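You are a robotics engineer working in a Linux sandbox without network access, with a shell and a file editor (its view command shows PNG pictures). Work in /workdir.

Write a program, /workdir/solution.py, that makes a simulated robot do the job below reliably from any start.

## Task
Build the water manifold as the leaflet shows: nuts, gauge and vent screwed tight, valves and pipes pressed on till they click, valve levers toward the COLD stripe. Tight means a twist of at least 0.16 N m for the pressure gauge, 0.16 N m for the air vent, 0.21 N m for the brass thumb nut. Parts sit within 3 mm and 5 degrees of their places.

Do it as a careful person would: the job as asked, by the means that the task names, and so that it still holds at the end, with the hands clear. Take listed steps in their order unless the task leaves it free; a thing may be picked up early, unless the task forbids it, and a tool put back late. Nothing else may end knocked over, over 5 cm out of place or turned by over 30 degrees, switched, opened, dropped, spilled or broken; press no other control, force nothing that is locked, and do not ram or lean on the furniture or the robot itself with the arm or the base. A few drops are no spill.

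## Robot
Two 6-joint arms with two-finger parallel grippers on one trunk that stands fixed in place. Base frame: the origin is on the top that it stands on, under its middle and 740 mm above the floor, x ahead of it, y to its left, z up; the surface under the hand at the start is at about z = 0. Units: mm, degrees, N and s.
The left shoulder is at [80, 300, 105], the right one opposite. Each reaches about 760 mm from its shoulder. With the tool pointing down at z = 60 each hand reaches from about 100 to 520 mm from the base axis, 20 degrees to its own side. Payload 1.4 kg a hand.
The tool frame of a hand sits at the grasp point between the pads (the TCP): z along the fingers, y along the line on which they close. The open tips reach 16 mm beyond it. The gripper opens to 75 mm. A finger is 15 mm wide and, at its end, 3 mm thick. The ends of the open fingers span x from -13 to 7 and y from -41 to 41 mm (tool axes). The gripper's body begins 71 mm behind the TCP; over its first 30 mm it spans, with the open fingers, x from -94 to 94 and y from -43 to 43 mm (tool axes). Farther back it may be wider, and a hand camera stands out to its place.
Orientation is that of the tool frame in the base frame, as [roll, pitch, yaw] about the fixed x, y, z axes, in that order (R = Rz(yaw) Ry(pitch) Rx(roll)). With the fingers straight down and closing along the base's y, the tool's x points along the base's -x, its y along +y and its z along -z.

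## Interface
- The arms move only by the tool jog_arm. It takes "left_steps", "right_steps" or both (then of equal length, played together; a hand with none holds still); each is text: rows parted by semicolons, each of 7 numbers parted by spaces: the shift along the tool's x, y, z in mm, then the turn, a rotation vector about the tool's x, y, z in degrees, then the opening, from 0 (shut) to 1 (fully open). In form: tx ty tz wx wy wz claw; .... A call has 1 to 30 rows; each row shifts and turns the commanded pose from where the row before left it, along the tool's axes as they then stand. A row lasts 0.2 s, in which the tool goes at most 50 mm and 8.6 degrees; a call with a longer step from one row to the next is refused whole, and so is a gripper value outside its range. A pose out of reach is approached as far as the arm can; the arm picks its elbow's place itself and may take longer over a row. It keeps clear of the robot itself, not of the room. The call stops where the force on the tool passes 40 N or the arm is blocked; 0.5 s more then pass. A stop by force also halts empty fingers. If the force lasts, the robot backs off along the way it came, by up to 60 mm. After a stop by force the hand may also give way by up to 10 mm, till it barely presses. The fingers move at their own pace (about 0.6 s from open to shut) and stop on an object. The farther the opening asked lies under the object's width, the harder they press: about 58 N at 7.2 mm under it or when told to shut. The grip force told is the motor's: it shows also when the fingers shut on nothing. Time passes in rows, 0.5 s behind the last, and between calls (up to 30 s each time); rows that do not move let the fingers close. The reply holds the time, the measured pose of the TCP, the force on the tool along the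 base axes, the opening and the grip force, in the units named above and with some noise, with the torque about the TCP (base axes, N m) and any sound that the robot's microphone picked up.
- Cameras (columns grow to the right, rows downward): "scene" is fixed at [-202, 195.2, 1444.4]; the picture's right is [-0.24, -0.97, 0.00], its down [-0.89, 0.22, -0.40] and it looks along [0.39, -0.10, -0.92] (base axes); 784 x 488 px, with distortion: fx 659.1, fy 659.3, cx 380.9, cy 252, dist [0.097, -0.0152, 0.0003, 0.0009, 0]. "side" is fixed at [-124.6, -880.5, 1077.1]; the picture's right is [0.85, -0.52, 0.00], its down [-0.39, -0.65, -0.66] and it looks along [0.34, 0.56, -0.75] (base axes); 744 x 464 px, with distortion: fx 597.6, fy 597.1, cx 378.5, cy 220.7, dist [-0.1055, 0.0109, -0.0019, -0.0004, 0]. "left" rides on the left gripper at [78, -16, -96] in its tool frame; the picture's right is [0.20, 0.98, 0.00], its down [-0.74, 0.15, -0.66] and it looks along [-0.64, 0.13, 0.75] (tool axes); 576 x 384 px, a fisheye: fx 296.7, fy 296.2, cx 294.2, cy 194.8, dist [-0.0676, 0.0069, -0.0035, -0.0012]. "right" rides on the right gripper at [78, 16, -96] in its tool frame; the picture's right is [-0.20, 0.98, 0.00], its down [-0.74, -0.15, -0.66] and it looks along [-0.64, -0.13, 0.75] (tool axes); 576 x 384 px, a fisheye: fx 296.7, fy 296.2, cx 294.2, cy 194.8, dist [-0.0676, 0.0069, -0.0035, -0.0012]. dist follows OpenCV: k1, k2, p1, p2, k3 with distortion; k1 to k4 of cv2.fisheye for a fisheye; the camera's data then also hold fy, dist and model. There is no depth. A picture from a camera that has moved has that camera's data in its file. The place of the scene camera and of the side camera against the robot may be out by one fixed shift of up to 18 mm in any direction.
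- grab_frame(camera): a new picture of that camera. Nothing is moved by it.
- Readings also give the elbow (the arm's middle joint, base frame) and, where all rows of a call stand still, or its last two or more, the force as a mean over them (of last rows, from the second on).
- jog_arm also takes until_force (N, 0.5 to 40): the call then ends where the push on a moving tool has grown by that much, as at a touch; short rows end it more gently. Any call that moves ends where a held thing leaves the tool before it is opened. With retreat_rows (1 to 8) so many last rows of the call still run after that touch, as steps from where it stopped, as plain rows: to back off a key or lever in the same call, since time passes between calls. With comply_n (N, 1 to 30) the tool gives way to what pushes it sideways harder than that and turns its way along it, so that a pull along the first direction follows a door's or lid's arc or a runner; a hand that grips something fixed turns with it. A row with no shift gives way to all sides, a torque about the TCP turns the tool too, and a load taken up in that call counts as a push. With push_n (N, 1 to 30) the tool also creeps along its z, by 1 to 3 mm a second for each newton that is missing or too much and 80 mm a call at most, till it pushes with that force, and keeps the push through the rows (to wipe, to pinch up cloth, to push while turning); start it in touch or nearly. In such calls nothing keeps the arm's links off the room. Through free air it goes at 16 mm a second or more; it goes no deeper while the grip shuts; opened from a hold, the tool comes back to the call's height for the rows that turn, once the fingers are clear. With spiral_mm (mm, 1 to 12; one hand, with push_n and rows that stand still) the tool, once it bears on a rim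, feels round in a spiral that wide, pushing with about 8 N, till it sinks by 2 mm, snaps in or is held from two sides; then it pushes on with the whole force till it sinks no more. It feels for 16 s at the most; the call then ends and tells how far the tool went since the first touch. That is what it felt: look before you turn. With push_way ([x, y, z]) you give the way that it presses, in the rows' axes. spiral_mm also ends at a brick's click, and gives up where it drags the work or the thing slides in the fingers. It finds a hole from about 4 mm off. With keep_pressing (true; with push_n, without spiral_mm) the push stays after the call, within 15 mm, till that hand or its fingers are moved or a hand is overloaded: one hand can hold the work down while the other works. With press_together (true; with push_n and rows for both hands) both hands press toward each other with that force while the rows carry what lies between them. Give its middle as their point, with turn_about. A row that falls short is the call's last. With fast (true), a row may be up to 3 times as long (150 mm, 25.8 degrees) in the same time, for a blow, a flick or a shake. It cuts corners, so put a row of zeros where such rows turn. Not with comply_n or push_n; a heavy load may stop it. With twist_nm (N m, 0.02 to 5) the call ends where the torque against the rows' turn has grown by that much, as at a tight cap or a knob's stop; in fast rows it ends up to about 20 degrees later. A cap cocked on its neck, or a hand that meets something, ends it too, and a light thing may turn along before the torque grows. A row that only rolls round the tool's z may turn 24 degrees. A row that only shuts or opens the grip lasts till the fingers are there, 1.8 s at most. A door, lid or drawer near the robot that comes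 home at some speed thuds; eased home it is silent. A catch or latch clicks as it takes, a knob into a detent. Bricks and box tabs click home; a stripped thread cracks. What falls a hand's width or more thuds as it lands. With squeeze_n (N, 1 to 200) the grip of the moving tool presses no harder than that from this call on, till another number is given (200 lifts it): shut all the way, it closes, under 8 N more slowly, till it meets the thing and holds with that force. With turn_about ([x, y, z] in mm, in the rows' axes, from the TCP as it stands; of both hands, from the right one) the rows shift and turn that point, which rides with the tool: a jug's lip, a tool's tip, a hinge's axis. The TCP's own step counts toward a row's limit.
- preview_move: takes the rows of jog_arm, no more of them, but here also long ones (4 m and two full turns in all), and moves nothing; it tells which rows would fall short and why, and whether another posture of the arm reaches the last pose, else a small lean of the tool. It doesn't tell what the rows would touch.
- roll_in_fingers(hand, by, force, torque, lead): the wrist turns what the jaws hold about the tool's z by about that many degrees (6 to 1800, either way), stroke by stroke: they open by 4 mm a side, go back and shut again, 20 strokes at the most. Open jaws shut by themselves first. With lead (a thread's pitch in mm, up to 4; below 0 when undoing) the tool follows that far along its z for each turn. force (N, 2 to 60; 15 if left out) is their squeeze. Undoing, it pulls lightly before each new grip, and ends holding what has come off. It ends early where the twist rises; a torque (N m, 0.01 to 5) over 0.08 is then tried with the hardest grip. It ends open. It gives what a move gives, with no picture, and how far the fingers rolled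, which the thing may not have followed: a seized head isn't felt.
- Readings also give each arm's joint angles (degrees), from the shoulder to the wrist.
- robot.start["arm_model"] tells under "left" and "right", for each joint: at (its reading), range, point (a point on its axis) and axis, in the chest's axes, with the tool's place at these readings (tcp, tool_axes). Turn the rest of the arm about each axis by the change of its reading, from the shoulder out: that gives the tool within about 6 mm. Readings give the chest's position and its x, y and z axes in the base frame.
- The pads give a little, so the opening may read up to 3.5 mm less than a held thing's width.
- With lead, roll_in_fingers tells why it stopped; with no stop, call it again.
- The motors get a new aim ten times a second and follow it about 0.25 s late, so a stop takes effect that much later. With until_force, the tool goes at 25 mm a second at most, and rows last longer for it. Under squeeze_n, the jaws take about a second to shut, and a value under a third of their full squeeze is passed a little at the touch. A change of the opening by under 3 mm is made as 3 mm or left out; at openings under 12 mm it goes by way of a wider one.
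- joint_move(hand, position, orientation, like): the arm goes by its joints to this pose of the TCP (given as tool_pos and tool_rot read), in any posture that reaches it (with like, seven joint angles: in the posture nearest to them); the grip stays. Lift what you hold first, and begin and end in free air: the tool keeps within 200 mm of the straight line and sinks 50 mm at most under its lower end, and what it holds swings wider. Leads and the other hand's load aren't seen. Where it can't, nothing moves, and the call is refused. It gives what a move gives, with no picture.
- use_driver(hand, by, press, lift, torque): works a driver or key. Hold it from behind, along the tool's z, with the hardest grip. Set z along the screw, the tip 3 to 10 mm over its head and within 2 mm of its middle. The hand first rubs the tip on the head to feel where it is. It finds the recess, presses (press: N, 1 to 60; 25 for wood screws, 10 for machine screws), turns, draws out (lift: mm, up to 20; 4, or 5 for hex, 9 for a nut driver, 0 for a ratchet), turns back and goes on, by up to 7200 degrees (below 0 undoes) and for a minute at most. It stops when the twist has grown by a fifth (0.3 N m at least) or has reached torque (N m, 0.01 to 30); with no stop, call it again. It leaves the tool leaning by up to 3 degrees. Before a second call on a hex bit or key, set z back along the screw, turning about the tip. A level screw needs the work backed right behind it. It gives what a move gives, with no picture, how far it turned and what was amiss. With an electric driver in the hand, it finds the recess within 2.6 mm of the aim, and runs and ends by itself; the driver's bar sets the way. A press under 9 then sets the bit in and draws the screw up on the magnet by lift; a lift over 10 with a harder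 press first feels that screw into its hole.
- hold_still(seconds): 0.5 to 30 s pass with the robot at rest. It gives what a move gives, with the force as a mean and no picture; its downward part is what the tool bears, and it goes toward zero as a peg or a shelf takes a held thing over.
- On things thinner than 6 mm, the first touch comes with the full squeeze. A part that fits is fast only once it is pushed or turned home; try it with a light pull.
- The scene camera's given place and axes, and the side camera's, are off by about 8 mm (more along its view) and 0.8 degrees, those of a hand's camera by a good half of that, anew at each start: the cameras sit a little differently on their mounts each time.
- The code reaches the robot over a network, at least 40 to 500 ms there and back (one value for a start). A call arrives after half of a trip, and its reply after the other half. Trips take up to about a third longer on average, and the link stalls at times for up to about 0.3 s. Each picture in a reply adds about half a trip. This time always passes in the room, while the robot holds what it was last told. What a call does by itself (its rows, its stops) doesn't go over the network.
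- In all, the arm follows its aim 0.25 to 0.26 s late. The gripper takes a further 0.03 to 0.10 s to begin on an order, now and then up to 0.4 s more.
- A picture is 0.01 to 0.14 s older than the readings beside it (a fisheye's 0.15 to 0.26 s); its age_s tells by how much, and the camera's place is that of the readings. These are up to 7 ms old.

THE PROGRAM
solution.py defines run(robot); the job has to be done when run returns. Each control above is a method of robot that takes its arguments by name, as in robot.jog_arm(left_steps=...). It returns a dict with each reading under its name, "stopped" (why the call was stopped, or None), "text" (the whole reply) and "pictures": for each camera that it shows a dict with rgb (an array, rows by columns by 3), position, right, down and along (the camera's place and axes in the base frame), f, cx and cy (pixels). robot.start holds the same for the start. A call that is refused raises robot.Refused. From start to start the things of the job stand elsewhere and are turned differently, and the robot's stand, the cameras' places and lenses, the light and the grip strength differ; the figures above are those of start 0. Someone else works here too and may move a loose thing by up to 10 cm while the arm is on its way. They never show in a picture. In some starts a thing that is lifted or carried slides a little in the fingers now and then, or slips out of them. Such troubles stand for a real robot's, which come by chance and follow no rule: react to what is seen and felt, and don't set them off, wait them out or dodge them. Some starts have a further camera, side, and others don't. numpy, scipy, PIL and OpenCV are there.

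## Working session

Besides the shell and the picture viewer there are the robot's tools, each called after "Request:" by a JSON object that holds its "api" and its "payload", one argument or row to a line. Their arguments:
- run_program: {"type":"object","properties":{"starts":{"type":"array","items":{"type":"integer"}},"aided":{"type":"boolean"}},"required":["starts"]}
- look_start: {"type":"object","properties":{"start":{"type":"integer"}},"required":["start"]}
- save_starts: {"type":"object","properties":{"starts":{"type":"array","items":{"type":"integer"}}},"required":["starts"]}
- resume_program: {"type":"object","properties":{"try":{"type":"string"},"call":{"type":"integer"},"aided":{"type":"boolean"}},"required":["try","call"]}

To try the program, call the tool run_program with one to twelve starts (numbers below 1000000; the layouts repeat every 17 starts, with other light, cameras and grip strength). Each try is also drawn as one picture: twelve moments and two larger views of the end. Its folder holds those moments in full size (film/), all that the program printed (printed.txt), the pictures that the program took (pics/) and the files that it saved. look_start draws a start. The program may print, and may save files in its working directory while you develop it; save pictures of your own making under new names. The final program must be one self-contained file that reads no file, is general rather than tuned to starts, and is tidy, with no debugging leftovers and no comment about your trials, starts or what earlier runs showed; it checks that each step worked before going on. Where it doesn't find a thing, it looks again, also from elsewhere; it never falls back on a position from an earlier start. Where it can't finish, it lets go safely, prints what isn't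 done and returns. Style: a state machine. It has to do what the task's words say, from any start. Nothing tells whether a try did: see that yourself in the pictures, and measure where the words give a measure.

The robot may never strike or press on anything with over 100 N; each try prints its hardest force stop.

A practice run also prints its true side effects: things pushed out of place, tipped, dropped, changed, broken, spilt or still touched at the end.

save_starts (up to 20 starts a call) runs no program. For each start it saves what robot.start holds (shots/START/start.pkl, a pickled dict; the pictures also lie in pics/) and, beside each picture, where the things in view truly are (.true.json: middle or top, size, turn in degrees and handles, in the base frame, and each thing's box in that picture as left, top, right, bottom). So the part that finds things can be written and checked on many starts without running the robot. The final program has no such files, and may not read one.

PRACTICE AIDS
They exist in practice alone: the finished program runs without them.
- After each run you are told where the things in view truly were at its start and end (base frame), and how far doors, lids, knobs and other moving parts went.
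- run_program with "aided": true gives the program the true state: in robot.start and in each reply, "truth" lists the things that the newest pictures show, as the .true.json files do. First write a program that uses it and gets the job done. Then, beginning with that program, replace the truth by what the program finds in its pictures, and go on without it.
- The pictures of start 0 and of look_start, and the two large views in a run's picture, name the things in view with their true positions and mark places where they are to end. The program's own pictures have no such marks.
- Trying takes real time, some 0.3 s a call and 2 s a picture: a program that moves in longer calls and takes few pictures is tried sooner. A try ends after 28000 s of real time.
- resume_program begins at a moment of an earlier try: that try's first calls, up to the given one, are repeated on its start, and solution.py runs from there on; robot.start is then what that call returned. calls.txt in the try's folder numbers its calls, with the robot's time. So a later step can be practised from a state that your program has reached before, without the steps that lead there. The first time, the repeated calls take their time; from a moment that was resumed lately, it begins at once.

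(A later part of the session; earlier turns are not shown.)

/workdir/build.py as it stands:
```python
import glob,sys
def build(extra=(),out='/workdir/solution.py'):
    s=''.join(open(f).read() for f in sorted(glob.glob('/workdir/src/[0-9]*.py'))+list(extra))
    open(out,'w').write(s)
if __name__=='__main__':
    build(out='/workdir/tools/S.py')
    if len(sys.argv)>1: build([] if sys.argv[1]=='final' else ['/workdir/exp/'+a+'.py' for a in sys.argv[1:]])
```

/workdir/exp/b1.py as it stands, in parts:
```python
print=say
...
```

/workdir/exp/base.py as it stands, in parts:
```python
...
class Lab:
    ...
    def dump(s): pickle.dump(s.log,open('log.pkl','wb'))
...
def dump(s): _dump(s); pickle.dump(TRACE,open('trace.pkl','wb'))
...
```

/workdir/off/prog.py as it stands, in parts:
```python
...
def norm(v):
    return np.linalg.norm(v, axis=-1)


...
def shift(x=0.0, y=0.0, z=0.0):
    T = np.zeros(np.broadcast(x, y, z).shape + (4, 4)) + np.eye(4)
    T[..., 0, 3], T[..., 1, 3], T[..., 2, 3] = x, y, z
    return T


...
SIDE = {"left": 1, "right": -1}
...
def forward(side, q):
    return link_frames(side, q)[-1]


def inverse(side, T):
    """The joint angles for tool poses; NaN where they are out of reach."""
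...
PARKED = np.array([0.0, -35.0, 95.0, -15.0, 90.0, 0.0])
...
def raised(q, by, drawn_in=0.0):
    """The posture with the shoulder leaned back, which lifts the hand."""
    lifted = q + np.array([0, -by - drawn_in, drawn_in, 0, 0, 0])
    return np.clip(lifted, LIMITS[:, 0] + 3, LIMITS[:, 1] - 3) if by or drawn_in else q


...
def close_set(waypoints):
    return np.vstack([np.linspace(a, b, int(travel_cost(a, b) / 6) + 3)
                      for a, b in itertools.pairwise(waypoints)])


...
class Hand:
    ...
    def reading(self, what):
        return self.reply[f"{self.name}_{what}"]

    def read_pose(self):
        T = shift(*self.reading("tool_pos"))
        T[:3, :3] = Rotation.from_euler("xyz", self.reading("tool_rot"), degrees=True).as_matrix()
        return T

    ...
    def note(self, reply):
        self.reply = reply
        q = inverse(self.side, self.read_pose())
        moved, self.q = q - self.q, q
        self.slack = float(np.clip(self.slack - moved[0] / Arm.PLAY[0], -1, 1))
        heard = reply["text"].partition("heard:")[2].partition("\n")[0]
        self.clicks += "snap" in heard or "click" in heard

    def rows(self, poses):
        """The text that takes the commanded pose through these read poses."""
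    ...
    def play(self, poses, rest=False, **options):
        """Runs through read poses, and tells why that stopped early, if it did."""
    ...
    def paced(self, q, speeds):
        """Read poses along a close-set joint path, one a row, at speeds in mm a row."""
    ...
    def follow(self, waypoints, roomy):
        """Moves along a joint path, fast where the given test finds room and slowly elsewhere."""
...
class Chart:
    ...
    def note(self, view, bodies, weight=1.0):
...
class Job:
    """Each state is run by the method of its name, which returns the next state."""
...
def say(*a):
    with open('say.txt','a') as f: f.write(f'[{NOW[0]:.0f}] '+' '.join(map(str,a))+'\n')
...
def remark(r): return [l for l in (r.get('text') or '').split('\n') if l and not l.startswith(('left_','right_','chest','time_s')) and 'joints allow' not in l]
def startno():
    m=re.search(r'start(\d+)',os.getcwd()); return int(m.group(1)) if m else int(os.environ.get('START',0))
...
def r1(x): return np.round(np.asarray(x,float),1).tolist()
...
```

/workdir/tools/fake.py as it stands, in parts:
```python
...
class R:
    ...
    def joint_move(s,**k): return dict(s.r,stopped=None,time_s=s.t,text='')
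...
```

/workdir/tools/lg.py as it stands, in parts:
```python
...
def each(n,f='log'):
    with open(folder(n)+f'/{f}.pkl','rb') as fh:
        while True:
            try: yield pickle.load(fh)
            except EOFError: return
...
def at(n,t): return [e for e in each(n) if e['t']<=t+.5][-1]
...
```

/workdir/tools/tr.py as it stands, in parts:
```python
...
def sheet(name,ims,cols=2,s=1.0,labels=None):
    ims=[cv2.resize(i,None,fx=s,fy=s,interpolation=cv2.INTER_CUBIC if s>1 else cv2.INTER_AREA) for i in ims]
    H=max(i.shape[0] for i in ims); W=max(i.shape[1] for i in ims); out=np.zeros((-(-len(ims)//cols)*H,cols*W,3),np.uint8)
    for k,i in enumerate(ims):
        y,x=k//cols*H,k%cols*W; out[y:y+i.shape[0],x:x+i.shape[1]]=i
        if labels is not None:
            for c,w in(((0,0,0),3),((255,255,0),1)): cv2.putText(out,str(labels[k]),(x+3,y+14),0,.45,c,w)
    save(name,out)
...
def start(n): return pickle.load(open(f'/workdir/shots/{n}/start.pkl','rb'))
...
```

View /workdir/runs/013_start56/film.png

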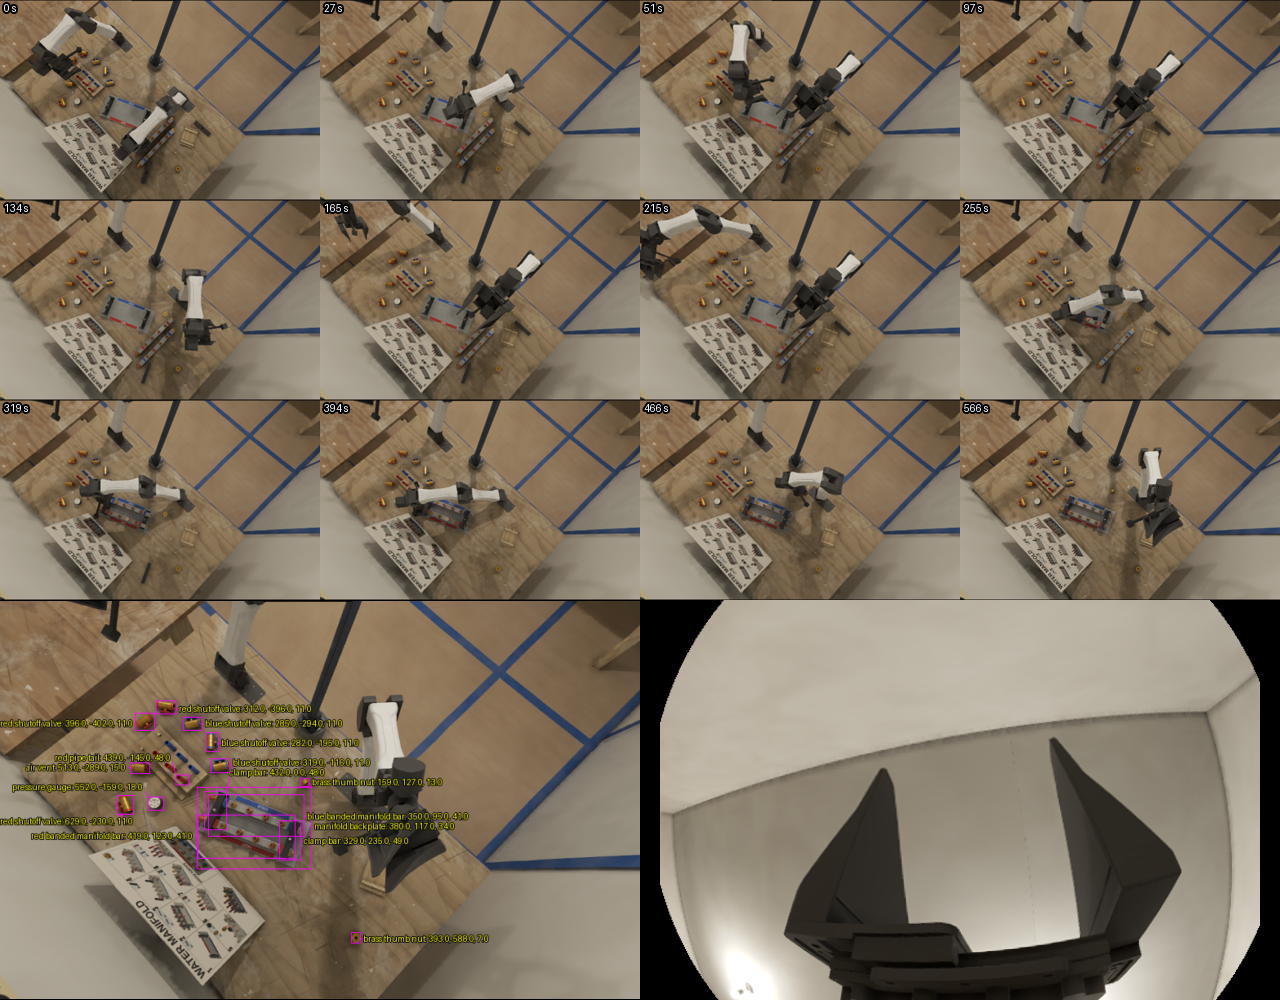

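```bash
cd /workdir/tools; python - <<'E'
from lg import *
np.set_printoptions(precision=1,suppress=True,linewidth=200)
for n,h in (('56','left'),('56','right'),('66','right'),('58','left'),('54','right')):
    n='013_start'+n; es=list(each(n,'trace')); print(n,h); k=0
    for e in es:
        a=inverse(SIDE[e['hand']],e['aim'])
        if e['hand']==h and a[3]>(79 if '56' in n else 83) and e['t']<(380 if '56' in n else 390 if '54' in n else 900) and k<14: k+=1; print('  ',round(e['t']),e['by'][-2:],e['q'],'aim4',a[3].round(1),'lag',a-e['q'],'pitch',e['q'][1:4].sum().round())
E
```

```text
013_start56 left
   17 ['go', 'follow'] [  22.7    0.1   88.2   79.4   88.4 -111. ] aim4 79.9 lag [ 0.5  0.6 -0.7  0.5  0.  -0. ] pitch 168.0
   31 ['go', 'follow'] [ 32.    7.9  78.   81.5  90.7 108.1] aim4 82.2 lag [ 0.2  0.6 -0.6  0.7  0.2  0.5] pitch 167.0
   33 ['go', 'follow'] [ 31.9   8.1  77.7  81.9  90.6 108.2] aim4 82.2 lag [-0.1  0.4 -0.3  0.3 -0.4  0.4] pitch 168.0
   100 ['go', 'follow'] [-56.7  25.4  56.8  84.4  52.3  60.2] aim4 84.7 lag [-0.3  0.7 -0.3  0.3 -0.7  0.2] pitch 167.0
   134 ['go', 'follow'] [-45.  -15.9 105.   79.6 127.8 -93.3] aim4 79.9 lag [-0.2  0.1  0.7  0.2  0.5 -0.3] pitch 169.0
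   196 ['go', 'follow'] [ 15.   43.1  36.2  79.3  36.8 113.2] aim4 85.8 lag [ 0.2  1.3 -1.5  6.5 -0.4  0. ] pitch 159.0
   264 ['go', 'follow'] [ -5.7  15.5  79.6  83.6 101.2 -78.1] aim4 83.8 lag [-0.2 -0.7  0.6  0.1  0.4 -0.2] pitch 179.0
   316 ['go', 'follow'] [  43.2   39.2   49.1   82.6   86.1 -113.7] aim4 82.8 lag [ 0.4  0.6 -0.3  0.2 -0.  -0.3] pitch 171.0
   319 ['peck', 'settle'] [  44.8   43.    51.6   80.7   88.2 -111.6] aim4 80.4 lag [ 0.2  0.7  0.1 -0.3  0.3  0.5] pitch 175.0
   321 ['peck', 'settle'] [  44.8   43.2   51.2   81.    87.9 -111.4] aim4 80.5 lag [ 0.3  0.8  0.4 -0.5  0.5  0.4] pitch 175.0
   328 ['withdraw', 'glide'] [  44.9   42.9   53.7   79.1   88.2 -111.3] aim4 79.1 lag [ 0.1  0.8 -0.1 -0.   0.   0. ] pitch 176.0
013_start56 right
   172 ['go', 'follow'] [40.2 41.9 33.4 82.1 41.4 83.7] aim4 86.1 lag [ 0.3  1.  -0.9  4.  -0.5 -0.6] pitch 157.0
013_start66 right
   127 ['go', 'follow'] [-20.2 -16.8  95.9  86.4 125.9 -80. ] aim4 86.1 lag [-0.8  0.   0.5 -0.2  0.4 -1. ] pitch 165.0
   742 ['go', 'follow'] [25.3 35.4 64.2 85.3 61.6 60.9] aim4 85.6 lag [ 0.2  0.3 -1.2  0.4  0.4  1.2] pitch 185.0
   750 ['back_off', 'glide'] [27.  38.6 66.1 83.1 64.8 64.1] aim4 83.6 lag [-0.  -0.8 -0.7  0.5 -0.5  1. ] pitch 188.0
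   757 ['back_off', 'glide'] [27.  38.5 66.7 82.6 65.2 64.3] aim4 83.2 lag [-0.1 -0.8 -0.9  0.6 -0.7  0.2] pitch 188.0
   764 ['back_off', 'glide'] [26.8 39.3 66.5 82.9 64.6 63.5] aim4 83.3 lag [ 0.1 -0.9 -1.   0.4 -0.1  0.9] pitch 189.0
   772 ['back_off', 'glide'] [26.3 38.6 66.1 83.2 64.4 63.8] aim4 83.2 lag [-0.3 -0.4 -0.3 -0.1  0.1  0.5] pitch 188.0
   773 ['_run_code', 'recover'] [26.3 38.6 66.1 83.4 64.3 63.8] aim4 83.2 lag [-0.2 -0.4 -0.2 -0.2  0.1  0.5] pitch 188.0
   775 ['go', 'follow'] [24.8 36.1 63.5 85.3 61.2 60.9] aim4 84.4 lag [-0.2 -1.9  0.4 -0.9 -0.8  0.6] pitch 185.0
013_start58 left
   58 ['go', 'follow'] [54.4 41.2 34.2 83.5 75.8 71. ] aim4 84.3 lag [-0.2  0.2  0.2  0.9 -0.4  0.4] pitch 159.0
   132 ['go', 'follow'] [-46.6 -35.  102.9  83.7  93.   73.9] aim4 84.1 lag [-0.2  0.6 -1.2  0.4  0.4 -0.4] pitch 152.0
   136 ['go', 'follow'] [51.2  0.1 95.7 85.3 57.  73.8] aim4 86.0 lag [ 0.3  1.2 -1.4  0.7 -0.6 -0.5] pitch 181.0
   191 ['go', 'follow'] [ -12.9   13.6   75.6   86.3  119.5 -110.2] aim4 86.3 lag [-0.6  0.   0.8 -0.   0.3 -1. ] pitch 175.0
013_start54 right
   19 ['go', 'follow'] [  0.7 -16.5 100.7  83.8  91.6 110.1] aim4 84.3 lag [-0.   0.4  0.3  0.5  0.1  0.5] pitch 168.0
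   26 ['go', 'follow'] [ 19.3 -35.7 116.9  83.9 109.3 -83.3] aim4 84.2 lag [-0.  -0.4  0.5  0.2  0.3 -0.5] pitch 165.0
   31 ['go', 'follow'] [-59.9 -28.4 120.5  83.6  55.  111.5] aim4 83.7 lag [ 0.2 -0.1  0.3  0.1 -0.4  0.5] pitch 176.0
   106 ['go', 'follow'] [ -5.2 -25.8 109.2  85.   77.9 109.5] aim4 85.3 lag [-0.5 -0.7  0.9  0.3  0.1 -0.1] pitch 168.0
   166 ['go', 'follow'] [ 6.8  8.5 80.5 84.6 82.3 42.5] aim4 84.6 lag [-0.3 -0.6  0.5  0.1  0.3 -0.6] pitch 174.0
   178 ['go', 'follow'] [ 37.7  -6.8 103.8  83.7  80.6  44.2] aim4 84.1 lag [-0.  -0.4  0.1  0.4  0.3 -1. ] pitch 181.0
   249 ['go', 'follow'] [-56.2  -3.7 101.2  83.5 105.  -76.2] aim4 83.9 lag [ 0.4 -0.3 -0.9  0.4  0.2 -0.2] pitch 181.0
   344 ['go', 'follow'] [ 18.4 -30.2 133.1  86.6 127.8 109.8] aim4 87.0 lag [-0.2 -0.4  0.3  0.4  0.6  0.5] pitch 190.0
   347 ['peck', 'settle'] [ 19.7 -27.  136.9  83.6 130.2 112.1] aim4 83.5 lag [ 0.3 -0.1  0.5 -0.1  0.5  0.1] pitch 194.0
```

```bash
cd /workdir/tools; python - <<'E'
from lg import *
from PIL import Image
n='013_start56'
ims=[cv2.resize(np.array(Image.open('/workdir/runs/013_start56/film/09_394s.png').convert('RGB')),(768,480))]
for t in (172,196,378): ims.append(cv2.resize(at(n,t+1)['pic']['rgb'],(768,480)))
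sheet('a',ims,2,1)
E
ls /workdir/v/a*; sed -n '/^ *[0-9]/p' /workdir/runs/013_start56/calls.txt | awk '/37[6-9]\.|38[0-3]\./' | cut -c1-260 | head
```

```text
/workdir/v/a.png
156 377.5 s jog_arm
157 377.8 s grab_frame
158 380.4 s jog_arm
159 383.0 s jog_arm
```

View /workdir/v/a.png

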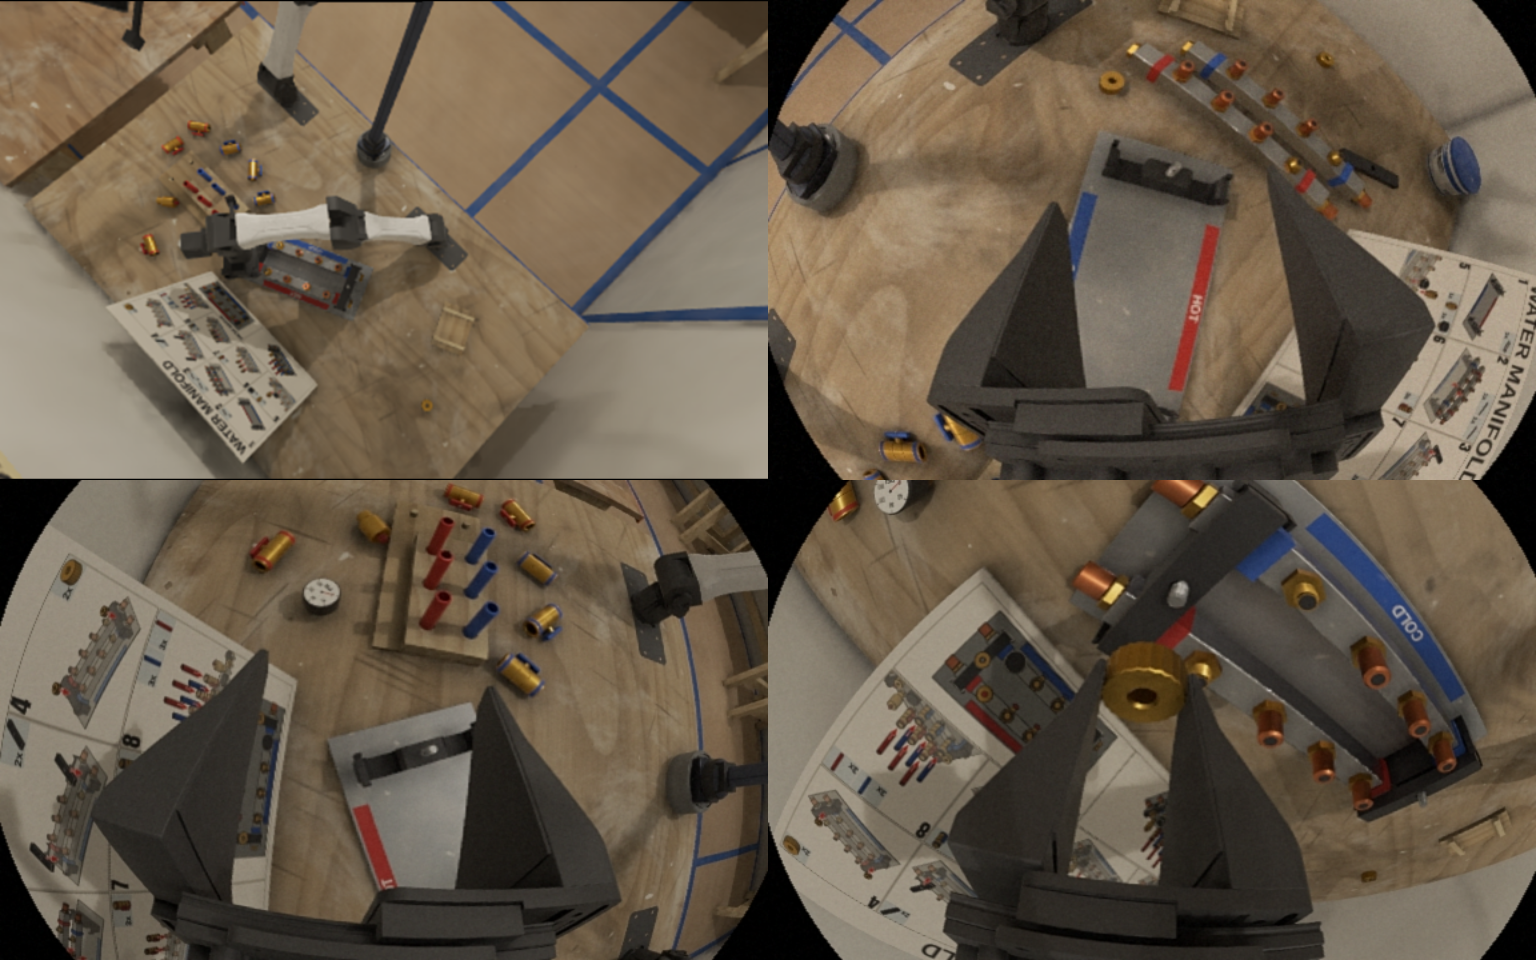

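```bash
cd /workdir; cat > exp/c1.py <<'E'

def run(robot):
    n=startno(); job=Job(robot); JOB[0]=job; C=job.crew; rng=np.random.default_rng(n)
    for hand in C.hands: hand.follow([hand.q, raised(hand.q, 35), PARKED], lambda postures: True)
    H=C.hands[0]
    def goto(q,fast=False):
        H.play(H.paced(close_set([inverse(H.side,H.aim),np.array(q,float)]),70.0 if fast else 30.0),rest=True,fast=fast)
        say('aim',r1(q),'lag',r1(np.array(q)-H.q),'M',H.reading('moment'),remark(H.reply))
    say(robot.start['arm_model']['left']['range'])
    for base in ([38.6,25,38.3,0,98.5,87.7],[38.6,25,38.3,0,98.5,-87.7],[38.6,5,80,0,98.5,87.7],[38.6,40,40,0,98.5,87.7]):
        for k,q4 in enumerate((76,82,85,87.7,76)):
            b=list(base); b[3]=q4; goto(b,k==0)
    q0=np.array([10,-5,100,70,90,0.]); goto(q0,True)
    T=shift(z=4)@H.read_pose(); t=H.reply['time_s']
    try:
        r=robot.joint_move(hand='left',position=T[:3,3].tolist(),orientation=Rotation.from_matrix(T[:3,:3]).as_euler('xyz',degrees=True).tolist(),like=H.reading('joint angles')); H.aim=T; H.note(r)
        say('joint_move',r['time_s']-t,r1(inverse(1,T)-H.q),remark(r))
    except robot.Refused as e: say('refused',e)
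    goto(q0+[20,0,0,0,0,60],True); goto(q0,True)
    out=[]
    while len(out)<220:
        q=rng.uniform([-90,-75,100,10,40,-116],[130,20,174,87,140,116]); T=forward(1,q)
        if not 5<T[2,3]<160 or T[2,2]>-.6: continue
        if min(norm(T[:2,3]-[60,300])-190,norm(T[:2,3]-[-15,0])-190)>0: continue
        Q=np.linspace(q0,q,31)[1:]; keep=H.aim; text=H.rows(list(forward(1,Q))); H.aim=keep
        try: r=robot.preview_move(left_steps=text); out.append((Q,r['text']))
        except robot.Refused as e: out.append((Q,'REFUSED '+str(e)))
        if len(out)<4: say(out[-1][1],{k:v for k,v in r.items() if k not in('text','pictures')})
    pickle.dump(out,open('previews.pkl','wb')); goto(q0)
E
python build.py lab c1
```

```text
(no output)
```

Request:
{"api": "run_program", "payload": {
  "starts": [56,58,66],
  "aided": true
}}

```text
start 56: the program ran to its end; ended at 110 s after 247 calls; force stops 0; side effects: none; picture: runs/014_start56/film.png
truly, at the start (base frame, mm): manifold backplate middle [380.0, 117.0, 34.0], turned -66.0 degrees; red banded manifold bar middle [357.0, 349.0, 27.0], turned -1.0 degrees; blue banded manifold bar middle [399.0, 405.0, 27.0], turned 0.0 degrees; clamp bar middle [547.0, 468.0, 6.0], turned -65.0 degrees; clamp bar middle [102.0, 528.0, 6.0], turned -178.0 degrees; brass thumb nut middle [393.0, 588.0, 7.0], turned 146.0 degrees; brass thumb nut middle [209.0, 298.0, 7.0], turned -93.0 degrees; pressure gauge middle [552.0, -159.0, 18.0], turned -39.0 degrees; air vent middle [513.0, -289.0, 15.0], turned 38.0 degrees; red shutoff valve middle [629.0, -230.0, 11.0], turned -20.0 degrees; red shutoff valve middle [396.0, -402.0, 11.0], turned 81.0 degrees; red shutoff valve middle [312.0, -396.0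, 11.0], turned 36.0 degrees; blue shutoff valve middle [319.0, -116.0, 11.0], turned -122.0 degrees; blue shutoff valve middle [285.0, -294.0, 11.0], turned -120.0 degrees; blue shutoff valve middle [282.0, -195.0, 11.0], turned 136.0 degrees; red pipe tail middle [439.0, -145.0, 48.0], turned -90.0 degrees
truly, at the end (base frame, mm): manifold backplate middle [380.0, 117.0, 34.0], turned -66.0 degrees; red banded manifold bar middle [357.0, 349.0, 27.0], turned -1.0 degrees; blue banded manifold bar middle [399.0, 405.0, 27.0], turned 0.0 degrees; clamp bar middle [547.0, 468.0, 6.0], turned -65.0 degrees; clamp bar middle [102.0, 528.0, 6.0], turned -178.0 degrees; brass thumb nut middle [393.0, 588.0, 7.0], turned 146.0 degrees; brass thumb nut middle [209.0, 298.0, 7.0], turned -93.0 degrees; pressure gauge middle [552.0, -159.0, 18.0], turned -39.0 degrees; air vent middle [513.0, -289.0, 15.0], turned 38.0 degrees; red shutoff valve middle [629.0, -230.0, 11.0], turned -20.0 degrees; red shutoff valve middle [396.0, -402.0, 11.0], turned 81.0 degrees; red shutoff valve middle [312.0, -396.0, 11.0], turned 36.0 degrees; blue shutoff valve middle [319.0, -116.0, 11.0], turned -122.0 degrees; blue shutoff valve middle [285.0, -294.0, 11.0], turned -120.0 degrees; blue shutoff valve middle [282.0, -195.0, 11.0], turned 136.0 degrees; red pipe tail middle [439.0, -145.0, 48.0], turned -90.0 degrees

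start 58: the program ran to its end; ended at 78 s after 247 calls; force stops 0; side effects: none; picture: runs/014_start58/film.png
truly, at the start (base frame, mm): manifold backplate middle [335.0, -190.0, 34.0], turned -177.0 degrees; red banded manifold bar middle [261.0, 136.0, 27.0], turned 176.0 degrees; blue banded manifold bar middle [358.0, 209.0, 27.0], turned 1.0 degrees; clamp bar middle [399.0, 390.0, 6.0], turned 89.0 degrees; clamp bar middle [214.0, 274.0, 15.0], turned 67.0 degrees; brass thumb nut middle [429.0, 310.0, 7.0], turned 66.0 degrees; brass thumb nut middle [227.0, 50.0, 7.0], turned 173.0 degrees; pressure gauge middle [532.0, -364.0, 18.0], turned 24.0 degrees; air vent middle [473.0, -629.0, 15.0], turned -41.0 degrees; red shutoff valve middle [396.0, -676.0, 11.0], turned -172.0 degrees; red shutoff valve middle [656.0, -555.0, 11.0], turned 127.0 degrees; red shutoff valve middle [281.0, -579.0, 11.0], turned -176.0 degrees; blue shutoff valve middle [203.0, -34.0, 11.0], turned -142.0 degrees; blue shutoff valve middle [206.0, -432.0, 11.0], turned -19.0 degrees; blue shutoff valve middle [609.0, -365.0, 11.0], turned 48.0 degrees; red pipe tail middle [419.0, -355.0, 48.0], turned -87.0 degrees
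truly, at the end (base frame, mm): manifold backplate middle [335.0, -190.0, 34.0], turned -177.0 degrees; red banded manifold bar middle [261.0, 136.0, 27.0], turned 176.0 degrees; blue banded manifold bar middle [358.0, 209.0, 27.0], turned 1.0 degrees; clamp bar middle [399.0, 390.0, 6.0], turned 89.0 degrees; clamp bar middle [214.0, 274.0, 15.0], turned 67.0 degrees; brass thumb nut middle [429.0, 310.0, 7.0], turned 66.0 degrees; brass thumb nut middle [227.0, 50.0, 7.0], turned 173.0 degrees; pressure gauge middle [532.0, -364.0, 18.0], turned 24.0 degrees; air vent middle [473.0, -629.0, 15.0], turned -41.0 degrees; red shutoff valve middle [396.0, -676.0, 11.0], turned -172.0 degrees; red shutoff valve middle [656.0, -555.0, 11.0], turned 127.0 degrees; red shutoff valve middle [281.0, -579.0, 11.0], turned -176.0 degrees; blue shutoff valve middle [203.0, -34.0, 11.0], turned -142.0 degrees; blue shutoff valve middle [206.0, -432.0, 11.0], turned -19.0 degrees; blue shutoff valve middle [609.0, -365.0, 11.0], turned 48.0 degrees; red pipe tail middle [419.0, -355.0, 48.0], turned -87.0 degrees

start 66: the program ran to its end; ended at 104 s after 247 calls; force stops 0; side effects: none; picture: runs/014_start66/film.png
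truly, at the start (base frame, mm): manifold backplate middle [325.0, 50.0, 34.0], turned -90.0 degrees; red banded manifold bar middle [344.0, 280.0, 27.0], turned 0.0 degrees; blue banded manifold bar middle [337.0, 334.0, 27.0], turned 2.0 degrees; clamp bar middle [569.0, 451.0, 6.0], turned -124.0 degrees; clamp bar middle [271.0, 561.0, 6.0], turned 108.0 degrees; brass thumb nut middle [459.0, 210.0, 7.0], turned -53.0 degrees; brass thumb nut middle [455.0, 132.0, 7.0], turned 22.0 degrees; pressure gauge middle [294.0, -351.0, 18.0], turned -26.0 degrees; air vent middle [512.0, -345.0, 19.0], turned 22.0 degrees; red shutoff valve middle [498.0, -57.0, 11.0], turned 6.0 degrees; red shutoff valve middle [117.0, -122.0, 11.0], turned -115.0 degrees; red shutoff valve middle [580.0, -225.0, 11.0], turned 156.0 degrees; blue shutoff valve middle [184.0, -22.0, 11.0], turned 91.0 degrees; blue shutoff valve middle [214.0, -282.0, 11.0], turned 175.0 degrees; blue shutoff valve middle [237.0, -167.0, 11.0], turned -178.0 degrees; red pipe tail middle [444.0, -179.0, 48.0], turned -88.0 degrees
truly, at the end (base frame, mm): manifold backplate middle [325.0, 50.0, 34.0], turned -90.0 degrees; red banded manifold bar middle [344.0, 280.0, 27.0], turned 0.0 degrees; blue banded manifold bar middle [337.0, 334.0, 27.0], turned 2.0 degrees; clamp bar middle [569.0, 451.0, 6.0], turned -124.0 degrees; clamp bar middle [271.0, 561.0, 6.0], turned 108.0 degrees; brass thumb nut middle [459.0, 210.0, 7.0], turned -53.0 degrees; brass thumb nut middle [455.0, 132.0, 7.0], turned 22.0 degrees; pressure gauge middle [294.0, -351.0, 18.0], turned -26.0 degrees; air vent middle [512.0, -345.0, 19.0], turned 22.0 degrees; red shutoff valve middle [498.0, -57.0, 11.0], turned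 6.0 degrees; red shutoff valve middle [117.0, -122.0, 11.0], turned -115.0 degrees; red shutoff valve middle [580.0, -225.0, 11.0], turned 156.0 degrees; blue shutoff valve middle [184.0, -22.0, 11.0], turned 91.0 degrees; blue shutoff valve middle [214.0, -282.0, 11.0], turned 175.0 degrees; blue shutoff valve middle [237.0, -167.0, 11.0], turned -178.0 degrees; red pipe tail middle [444.0, -179.0, 48.0], turned -88.0 degrees
```

```bash
cd /workdir; cut -c1-420 runs/014_start56/say.txt; echo; cut -c1-200 runs/014_start58/say.txt | head -28;  echo; cut -c1-200 runs/014_start66/say.txt | head -28
```

```text
[7] [[-148.0, 173.0], [-88.0, 118.0], [0.0, 0.0], [2.0, 175.0], [-88.0, 88.0], [2.0, 178.0], [-118.0, 118.0]]
[11] aim [38.6, 25.0, 38.3, 76.0, 98.5, 87.7] lag [0.5, 1.4, -1.8, 1.6, 0.6, 0.5] M [-0.02, -0.01, -0.07] []
[12] aim [38.6, 25.0, 38.3, 82.0, 98.5, 87.7] lag [0.2, 0.8, -0.8, 0.7, 0.4, 0.2] M [0.02, -0.01, -0.02] []
[14] aim [38.6, 25.0, 38.3, 85.0, 98.5, 87.7] lag [0.2, 0.9, -1.2, 0.8, 0.3, 0.3] M [-0.04, -0.02, 0.01] []
[15] aim [38.6, 25.0, 38.3, 87.7, 98.5, 87.7] lag [0.2, 0.7, -0.6, 3.3, 0.2, 0.2] M [-0.2, -0.23, 0.03] []
[17] aim [38.6, 25.0, 38.3, 76.0, 98.5, 87.7] lag [0.2, 0.2, -0.1, -0.6, 0.0, 0.2] M [0.01, 0.02, 0.05] []
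[21] aim [38.6, 25.0, 38.3, 76.0, 98.5, -87.7] lag [0.1, -0.5, 0.4, -0.2, -0.1, -0.4] M [-0.03, -0.01, 0.05] []
[22] aim [38.6, 25.0, 38.3, 82.0, 98.5, -87.7] lag [0.1, -0.3, -0.4, 0.3, 0.1, -0.1] M [-0.07, -0.05, 0.01] []
[24] aim [38.6, 25.0, 38.3, 85.0, 98.5, -87.7] lag [0.1, -0.1, -0.5, 0.8, 0.1, -0.1] M [-0.07, -0.04, -0.01] []
[25] aim [38.6, 25.0, 38.3, 87.7, 98.5, -87.7] lag [0.0, -0.2, 0.2, 3.3, 0.1, -0.1] M [-0.15, -0.17, -0.02] []
[27] aim [38.6, 25.0, 38.3, 76.0, 98.5, -87.7] lag [0.2, -0.3, 0.0, -0.3, -0.0, -0.0] M [0.03, 0.01, 0.0] []
[31] aim [38.6, 5.0, 80.0, 76.0, 98.5, 87.7] lag [-0.0, -0.7, 0.5, -0.3, 0.2, 0.4] M [0.04, 0.02, -0.02] []
[33] aim [38.6, 5.0, 80.0, 82.0, 98.5, 87.7] lag [-0.1, -0.5, 0.2, 0.5, 0.3, 0.3] M [-0.04, -0.01, -0.04] []
[34] aim [38.6, 5.0, 80.0, 85.0, 98.5, 87.7] lag [-0.0, -0.5, 0.2, 0.5, 0.3, 0.4] M [-0.06, -0.02, -0.05] []
[35] aim [38.6, 5.0, 80.0, 87.7, 98.5, 87.7] lag [-0.1, -0.5, 0.1, 1.2, 0.4, 0.3] M [-0.07, -0.09, -0.02] []
[37] aim [38.6, 5.0, 80.0, 76.0, 98.5, 87.7] lag [-0.2, -0.4, 0.2, -0.9, -0.1, 0.2] M [0.01, 0.02, -0.04] []
[40] aim [38.6, 40.0, 40.0, 76.0, 98.5, 87.7] lag [0.0, 1.3, -2.1, 1.4, -0.0, 0.0] M [-0.05, -0.05, -0.02] []
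[41] aim [38.6, 40.0, 40.0, 82.0, 98.5, 87.7] lag [0.1, 0.9, -0.9, 0.8, 0.1, 0.1] M [-0.04, 0.0, -0.01] []
[42] aim [38.6, 40.0, 40.0, 85.0, 98.5, 87.7] lag [0.1, 0.4, 0.1, 2.5, 0.1, 0.1] M [-0.15, -0.17, 0.02] []
[44] aim [38.6, 40.0, 40.0, 87.7, 98.5, 87.7] lag [0.1, 0.2, 0.5, 4.9, 0.2, 0.1] M [-0.28, -0.35, -0.04] []
[46] aim [38.6, 40.0, 40.0, 76.0, 98.5, 87.7] lag [0.2, 0.0, 0.8, -0.8, -0.1, 0.1] M [0.01, 0.01, 0.06] []
[48] aim [10.0, -5.0, 100.0, 70.0, 90.0, 0.0] lag [-0.3, -0.9, 0.9, -0.6, -0.3, -0.7] M [0.02, 0.02, 0.06] []
[49] joint_move 1.0 [-0.1, 0.1, -0.8, 0.3, -0.1, -0.0] []
[52] aim [30.0, -5.0, 100.0, 70.0, 90.0, 60.0] lag [0.3, -0.6, 0.5, -0.3, 0.0, 0.4] M [0.04, 0.02, -0.03] []
[54] aim [10.0, -5.0, 100.0, 70.0, 90.0, 0.0] lag [-0.2, -0.2, -0.0, -0.3, -0.1, -0.6] M [-0.02, 0.01, 0.03] []
[54] every row is in reach {'stopped': None, 'every row is in reach': '', 'truth': [{'name': 'manifold backplate', 'centre': [380.0, 117.0, 34.0], 'size': [340.0, 156.0, 67.0], 'yaw': -66.0, 'tilt': 0, 'foot_top_z': [0.0, 67.0]}, {'name': 'red banded manifold bar', 'centre': [357.0, 349.0, 27.0], 'size': [326.0, 30.0, 54.0], 'yaw': -1.0, 'tilt': 0, 'foot_top_z': [0.0, 54.0]}, {'name': 'blue banded manifold bar', 'cen
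[54] left hand would fall short: row 30 (row 30: the arm would meet the robot's body; short by 5.0 mm and 1.0 degrees; no clear posture reaches the last pose from here; it does with the tool turned by [8.0, -8.0, -10.0] degrees about the base axes) {'stopped': None, 'left hand would fall short': "row 30 (row 30: the arm would meet the robot's body; short by 5.0 mm and 1.0 degrees; no clear posture reaches the last po
[54] every row is in reach {'stopped': None, 'every row is in reach': '', 'truth': [{'name': 'manifold backplate', 'centre': [380.0, 117.0, 34.0], 'size': [340.0, 156.0, 67.0], 'yaw': -66.0, 'tilt': 0, 'foot_top_z': [0.0, 67.0]}, {'name': 'red banded manifold bar', 'centre': [357.0, 349.0, 27.0], 'size': [326.0, 30.0, 54.0], 'yaw': -1.0, 'tilt': 0, 'foot_top_z': [0.0, 54.0]}, {'name': 'blue banded manifold bar', 'cen
[110] aim [10.0, -5.0, 100.0, 70.0, 90.0, 0.0] lag [0.1, -0.1, -0.1, -0.2, -0.1, -0.4] M [-0.01, 0.02, 0.01] []

[7] [[-148.0, 173.0], [-88.0, 118.0], [0.0, 0.0], [2.0, 175.0], [-88.0, 88.0], [2.0, 178.0], [-118.0, 118.0]]
[11] aim [38.6, 25.0, 38.3, 76.0, 98.5, 87.7] lag [0.2, 0.3, -0.1, 0.6, 0.3, 0.3] M [-0.03, -0.06, -0.03] []
[12] aim [38.6, 25.0, 38.3, 82.0, 98.5, 87.7] lag [0.1, 0.0, -0.3, 1.0, 0.2, 0.1] M [-0.06, -0.02, -0.04] []
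[14] aim [38.6, 25.0, 38.3, 85.0, 98.5, 87.7] lag [0.1, -0.2, -0.4, 0.7, 0.3, 0.1] M [-0.02, 0.02, -0.03] []
[15] aim [38.6, 25.0, 38.3, 87.7, 98.5, 87.7] lag [0.1, 0.3, -1.1, 2.1, 0.3, 0.2] M [-0.11, -0.11, -0.01] []
[16] aim [38.6, 25.0, 38.3, 76.0, 98.5, 87.7] lag [0.1, -0.3, 1.4, -1.6, 0.1, 0.2] M [0.01, 0.05, -0.05] []
[20] aim [38.6, 25.0, 38.3, 76.0, 98.5, -87.7] lag [-0.0, -0.3, 0.9, -0.5, -0.0, -0.5] M [0.01, 0.03, 0.01] []
[22] aim [38.6, 25.0, 38.3, 82.0, 98.5, -87.7] lag [0.1, -0.2, 0.5, 0.8, 0.1, -0.2] M [-0.06, 0.0, 0.06] []
[23] aim [38.6, 25.0, 38.3, 85.0, 98.5, -87.7] lag [-0.0, -0.7, 0.4, 0.2, 0.0, -0.2] M [0.0, 0.04, 0.06] []
[24] aim [38.6, 25.0, 38.3, 87.7, 98.5, -87.7] lag [-0.2, -0.6, 0.6, 2.4, -0.1, -0.3] M [-0.13, -0.13, -0.01] []
[26] aim [38.6, 25.0, 38.3, 76.0, 98.5, -87.7] lag [-0.0, -0.6, -0.0, -0.2, -0.2, -0.2] M [-0.01, -0.03, -0.03] []
[30] aim [38.6, 5.0, 80.0, 76.0, 98.5, 87.7] lag [-0.1, -0.6, 0.3, -0.3, -0.0, 0.3] M [0.05, 0.02, -0.06] []
[31] aim [38.6, 5.0, 80.0, 82.0, 98.5, 87.7] lag [-0.2, -0.6, 0.2, 0.5, 0.0, 0.1] M [-0.03, -0.02, -0.03] []
[33] aim [38.6, 5.0, 80.0, 85.0, 98.5, 87.7] lag [-0.1, -0.5, -0.0, 0.6, 0.1, 0.2] M [-0.06, -0.02, 0.05] []
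[34] aim [38.6, 5.0, 80.0, 87.7, 98.5, 87.7] lag [0.1, -0.5, 0.1, 0.4, 0.1, 0.2] M [-0.01, -0.03, 0.06] []
[36] aim [38.6, 5.0, 80.0, 76.0, 98.5, 87.7] lag [0.1, -0.4, 0.0, -0.4, 0.1, 0.2] M [0.03, -0.02, 0.02] []
[38] aim [38.6, 40.0, 40.0, 76.0, 98.5, 87.7] lag [-0.2, 0.7, -0.4, 0.4, -0.2, -0.1] M [-0.01, -0.06, -0.02] []
[39] aim [38.6, 40.0, 40.0, 82.0, 98.5, 87.7] lag [-0.1, 0.5, 0.1, 0.4, -0.1, -0.1] M [0.04, 0.0, 0.01] []
[40] aim [38.6, 40.0, 40.0, 85.0, 98.5, 87.7] lag [-0.0, -0.1, 1.3, 1.0, -0.0, -0.1] M [-0.06, -0.09, 0.0] []
[42] aim [38.6, 40.0, 40.0, 87.7, 98.5, 87.7] lag [-0.0, -0.1, 0.6, 3.6, -0.0, -0.0] M [-0.2, -0.2, 0.02] []
[43] aim [38.6, 40.0, 40.0, 76.0, 98.5, 87.7] lag [-0.0, -0.0, -1.3, 0.4, -0.1, -0.1] M [0.02, 0.03, 0.03] []
[46] aim [10.0, -5.0, 100.0, 70.0, 90.0, 0.0] lag [-0.2, -0.2, 0.2, -0.2, -0.4, -0.6] M [0.04, 0.06, 0.05] []
[47] joint_move 0.8000000000000043 [-0.0, 0.1, -0.7, 0.2, 0.0, -0.0] []
[49] aim [30.0, -5.0, 100.0, 70.0, 90.0, 60.0] lag [0.2, -0.3, 0.3, -0.2, -0.1, 0.4] M [0.06, 0.01, -0.02] []
[51] aim [10.0, -5.0, 100.0, 70.0, 90.0, 0.0] lag [-0.7, -0.2, -0.1, -0.0, -0.2, -0.8] M [-0.04, 0.0, 0.06] []
[51] left hand would fall short: row 26, 27, 28, 29, 30 (row 26: the arm would meet the robot's body; short by 8.0 mm and 1.0 degrees; no clear posture reaches the last pose from here) {'stopped': Non
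[51] every row is in reach {'stopped': None, 'every row is in reach': '', 'truth': [{'name': 'manifold backplate', 'centre': [335.0, -190.0, 34.0], 'size': [340.0, 156.0, 67.0], 'yaw': -177.0, 'tilt':
[51] left hand would fall short: row 18, 19, 20, 21, 22, 23, 24, 25, 26, 27, 28, 29, 30 (row 18: the arm would meet the robot's body; short by 6.0 mm and 4.0 degrees; no clear posture reaches the last

[7] [[-148.0, 173.0], [-88.0, 118.0], [0.0, 0.0], [2.0, 175.0], [-88.0, 88.0], [2.0, 178.0], [-118.0, 118.0]]
[11] aim [38.6, 25.0, 38.3, 76.0, 98.5, 87.7] lag [0.5, 0.6, -0.8, 0.8, 0.4, 0.6] M [-0.04, -0.02, -0.03] []
[12] aim [38.6, 25.0, 38.3, 82.0, 98.5, 87.7] lag [0.4, 0.1, -0.2, 1.1, 0.3, 0.6] M [0.01, 0.0, 0.02] []
[14] aim [38.6, 25.0, 38.3, 85.0, 98.5, 87.7] lag [0.2, 0.1, -0.4, 0.8, 0.1, 0.2] M [-0.03, -0.04, -0.01] []
[15] aim [38.6, 25.0, 38.3, 87.7, 98.5, 87.7] lag [0.2, -0.1, -0.1, 0.5, 0.2, 0.3] M [-0.03, -0.04, -0.02] []
[17] aim [38.6, 25.0, 38.3, 76.0, 98.5, 87.7] lag [0.1, -1.0, 2.5, -1.9, 0.2, 0.0] M [0.01, 0.05, 0.0] []
[21] aim [38.6, 25.0, 38.3, 76.0, 98.5, -87.7] lag [0.1, -0.8, 0.7, -0.4, -0.0, -0.4] M [-0.03, -0.02, 0.03] []
[22] aim [38.6, 25.0, 38.3, 82.0, 98.5, -87.7] lag [0.1, -0.5, 0.4, 0.4, -0.1, -0.2] M [0.0, -0.03, 0.01] []
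[24] aim [38.6, 25.0, 38.3, 85.0, 98.5, -87.7] lag [0.1, -0.5, 0.3, 0.4, -0.0, 0.0] M [0.01, -0.07, -0.01] []
[25] aim [38.6, 25.0, 38.3, 87.7, 98.5, -87.7] lag [0.1, -0.5, 0.2, 0.5, -0.0, -0.0] M [-0.03, -0.07, -0.01] []
[27] aim [38.6, 25.0, 38.3, 76.0, 98.5, -87.7] lag [0.0, -1.1, 2.0, -1.2, 0.1, -0.2] M [0.01, 0.01, 0.0] []
[31] aim [38.6, 5.0, 80.0, 76.0, 98.5, 87.7] lag [0.1, -0.6, 0.4, 0.0, -0.1, 0.1] M [0.01, 0.0, -0.03] []
[32] aim [38.6, 5.0, 80.0, 82.0, 98.5, 87.7] lag [0.1, -0.5, 0.3, 0.3, -0.0, 0.3] M [-0.03, -0.05, -0.01] []
[34] aim [38.6, 5.0, 80.0, 85.0, 98.5, 87.7] lag [0.1, -0.4, 0.3, 0.3, -0.1, 0.2] M [-0.02, -0.04, -0.03] []
[35] aim [38.6, 5.0, 80.0, 87.7, 98.5, 87.7] lag [0.1, -0.5, 0.3, 0.7, -0.1, 0.3] M [0.01, -0.03, -0.02] []
[37] aim [38.6, 5.0, 80.0, 76.0, 98.5, 87.7] lag [0.0, -0.4, 0.3, -0.9, 0.1, -0.1] M [0.02, 0.05, 0.0] []
[39] aim [38.6, 40.0, 40.0, 76.0, 98.5, 87.7] lag [-0.1, 0.5, -0.4, -0.3, -0.1, -0.2] M [-0.01, 0.05, 0.01] []
[41] aim [38.6, 40.0, 40.0, 82.0, 98.5, 87.7] lag [-0.1, 0.4, -0.1, 0.5, -0.0, -0.1] M [-0.02, -0.02, 0.02] []
[42] aim [38.6, 40.0, 40.0, 85.0, 98.5, 87.7] lag [-0.1, 0.3, 0.1, 0.3, 0.0, -0.0] M [-0.01, -0.02, -0.02] []
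[43] aim [38.6, 40.0, 40.0, 87.7, 98.5, 87.7] lag [-0.1, 0.3, -0.0, 0.9, -0.1, 0.1] M [0.0, -0.06, 0.03] []
[45] aim [38.6, 40.0, 40.0, 76.0, 98.5, 87.7] lag [-0.1, -0.8, 2.2, -1.8, 0.1, -0.2] M [-0.01, 0.03, -0.02] []
[48] aim [10.0, -5.0, 100.0, 70.0, 90.0, 0.0] lag [-0.6, -0.3, 0.3, -0.6, -0.5, -0.9] M [0.04, 0.02, 0.06] []
[49] joint_move 1.0 [-0.1, 0.1, -0.7, 0.2, -0.1, 0.0] []
[51] aim [30.0, -5.0, 100.0, 70.0, 90.0, 60.0] lag [0.3, -0.1, 0.4, -0.6, 0.0, 0.6] M [-0.01, -0.03, -0.07] []
[53] aim [10.0, -5.0, 100.0, 70.0, 90.0, 0.0] lag [-0.2, -0.3, 0.5, -0.5, -0.3, -0.4] M [0.01, 0.08, 0.04] []
[53] left hand would fall short: row 27, 28, 29, 30 (row 27: the arm would meet the robot's body; short by 11.0 mm and 3.0 degrees; no clear posture reaches the last pose from here; it does with the t
[53] every row is in reach {'stopped': None, 'every row is in reach': '', 'truth': [{'name': 'manifold backplate', 'centre': [325.0, 50.0, 34.0], 'size': [340.0, 156.0, 67.0], 'yaw': -90.0, 'tilt': 0,
[53] every row is in reach {'stopped': None, 'every row is in reach': '', 'truth': [{'name': 'manifold backplate', 'centre': [325.0, 50.0, 34.0], 'size': [340.0, 156.0, 67.0], 'yaw': -90.0, 'tilt': 0,
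```

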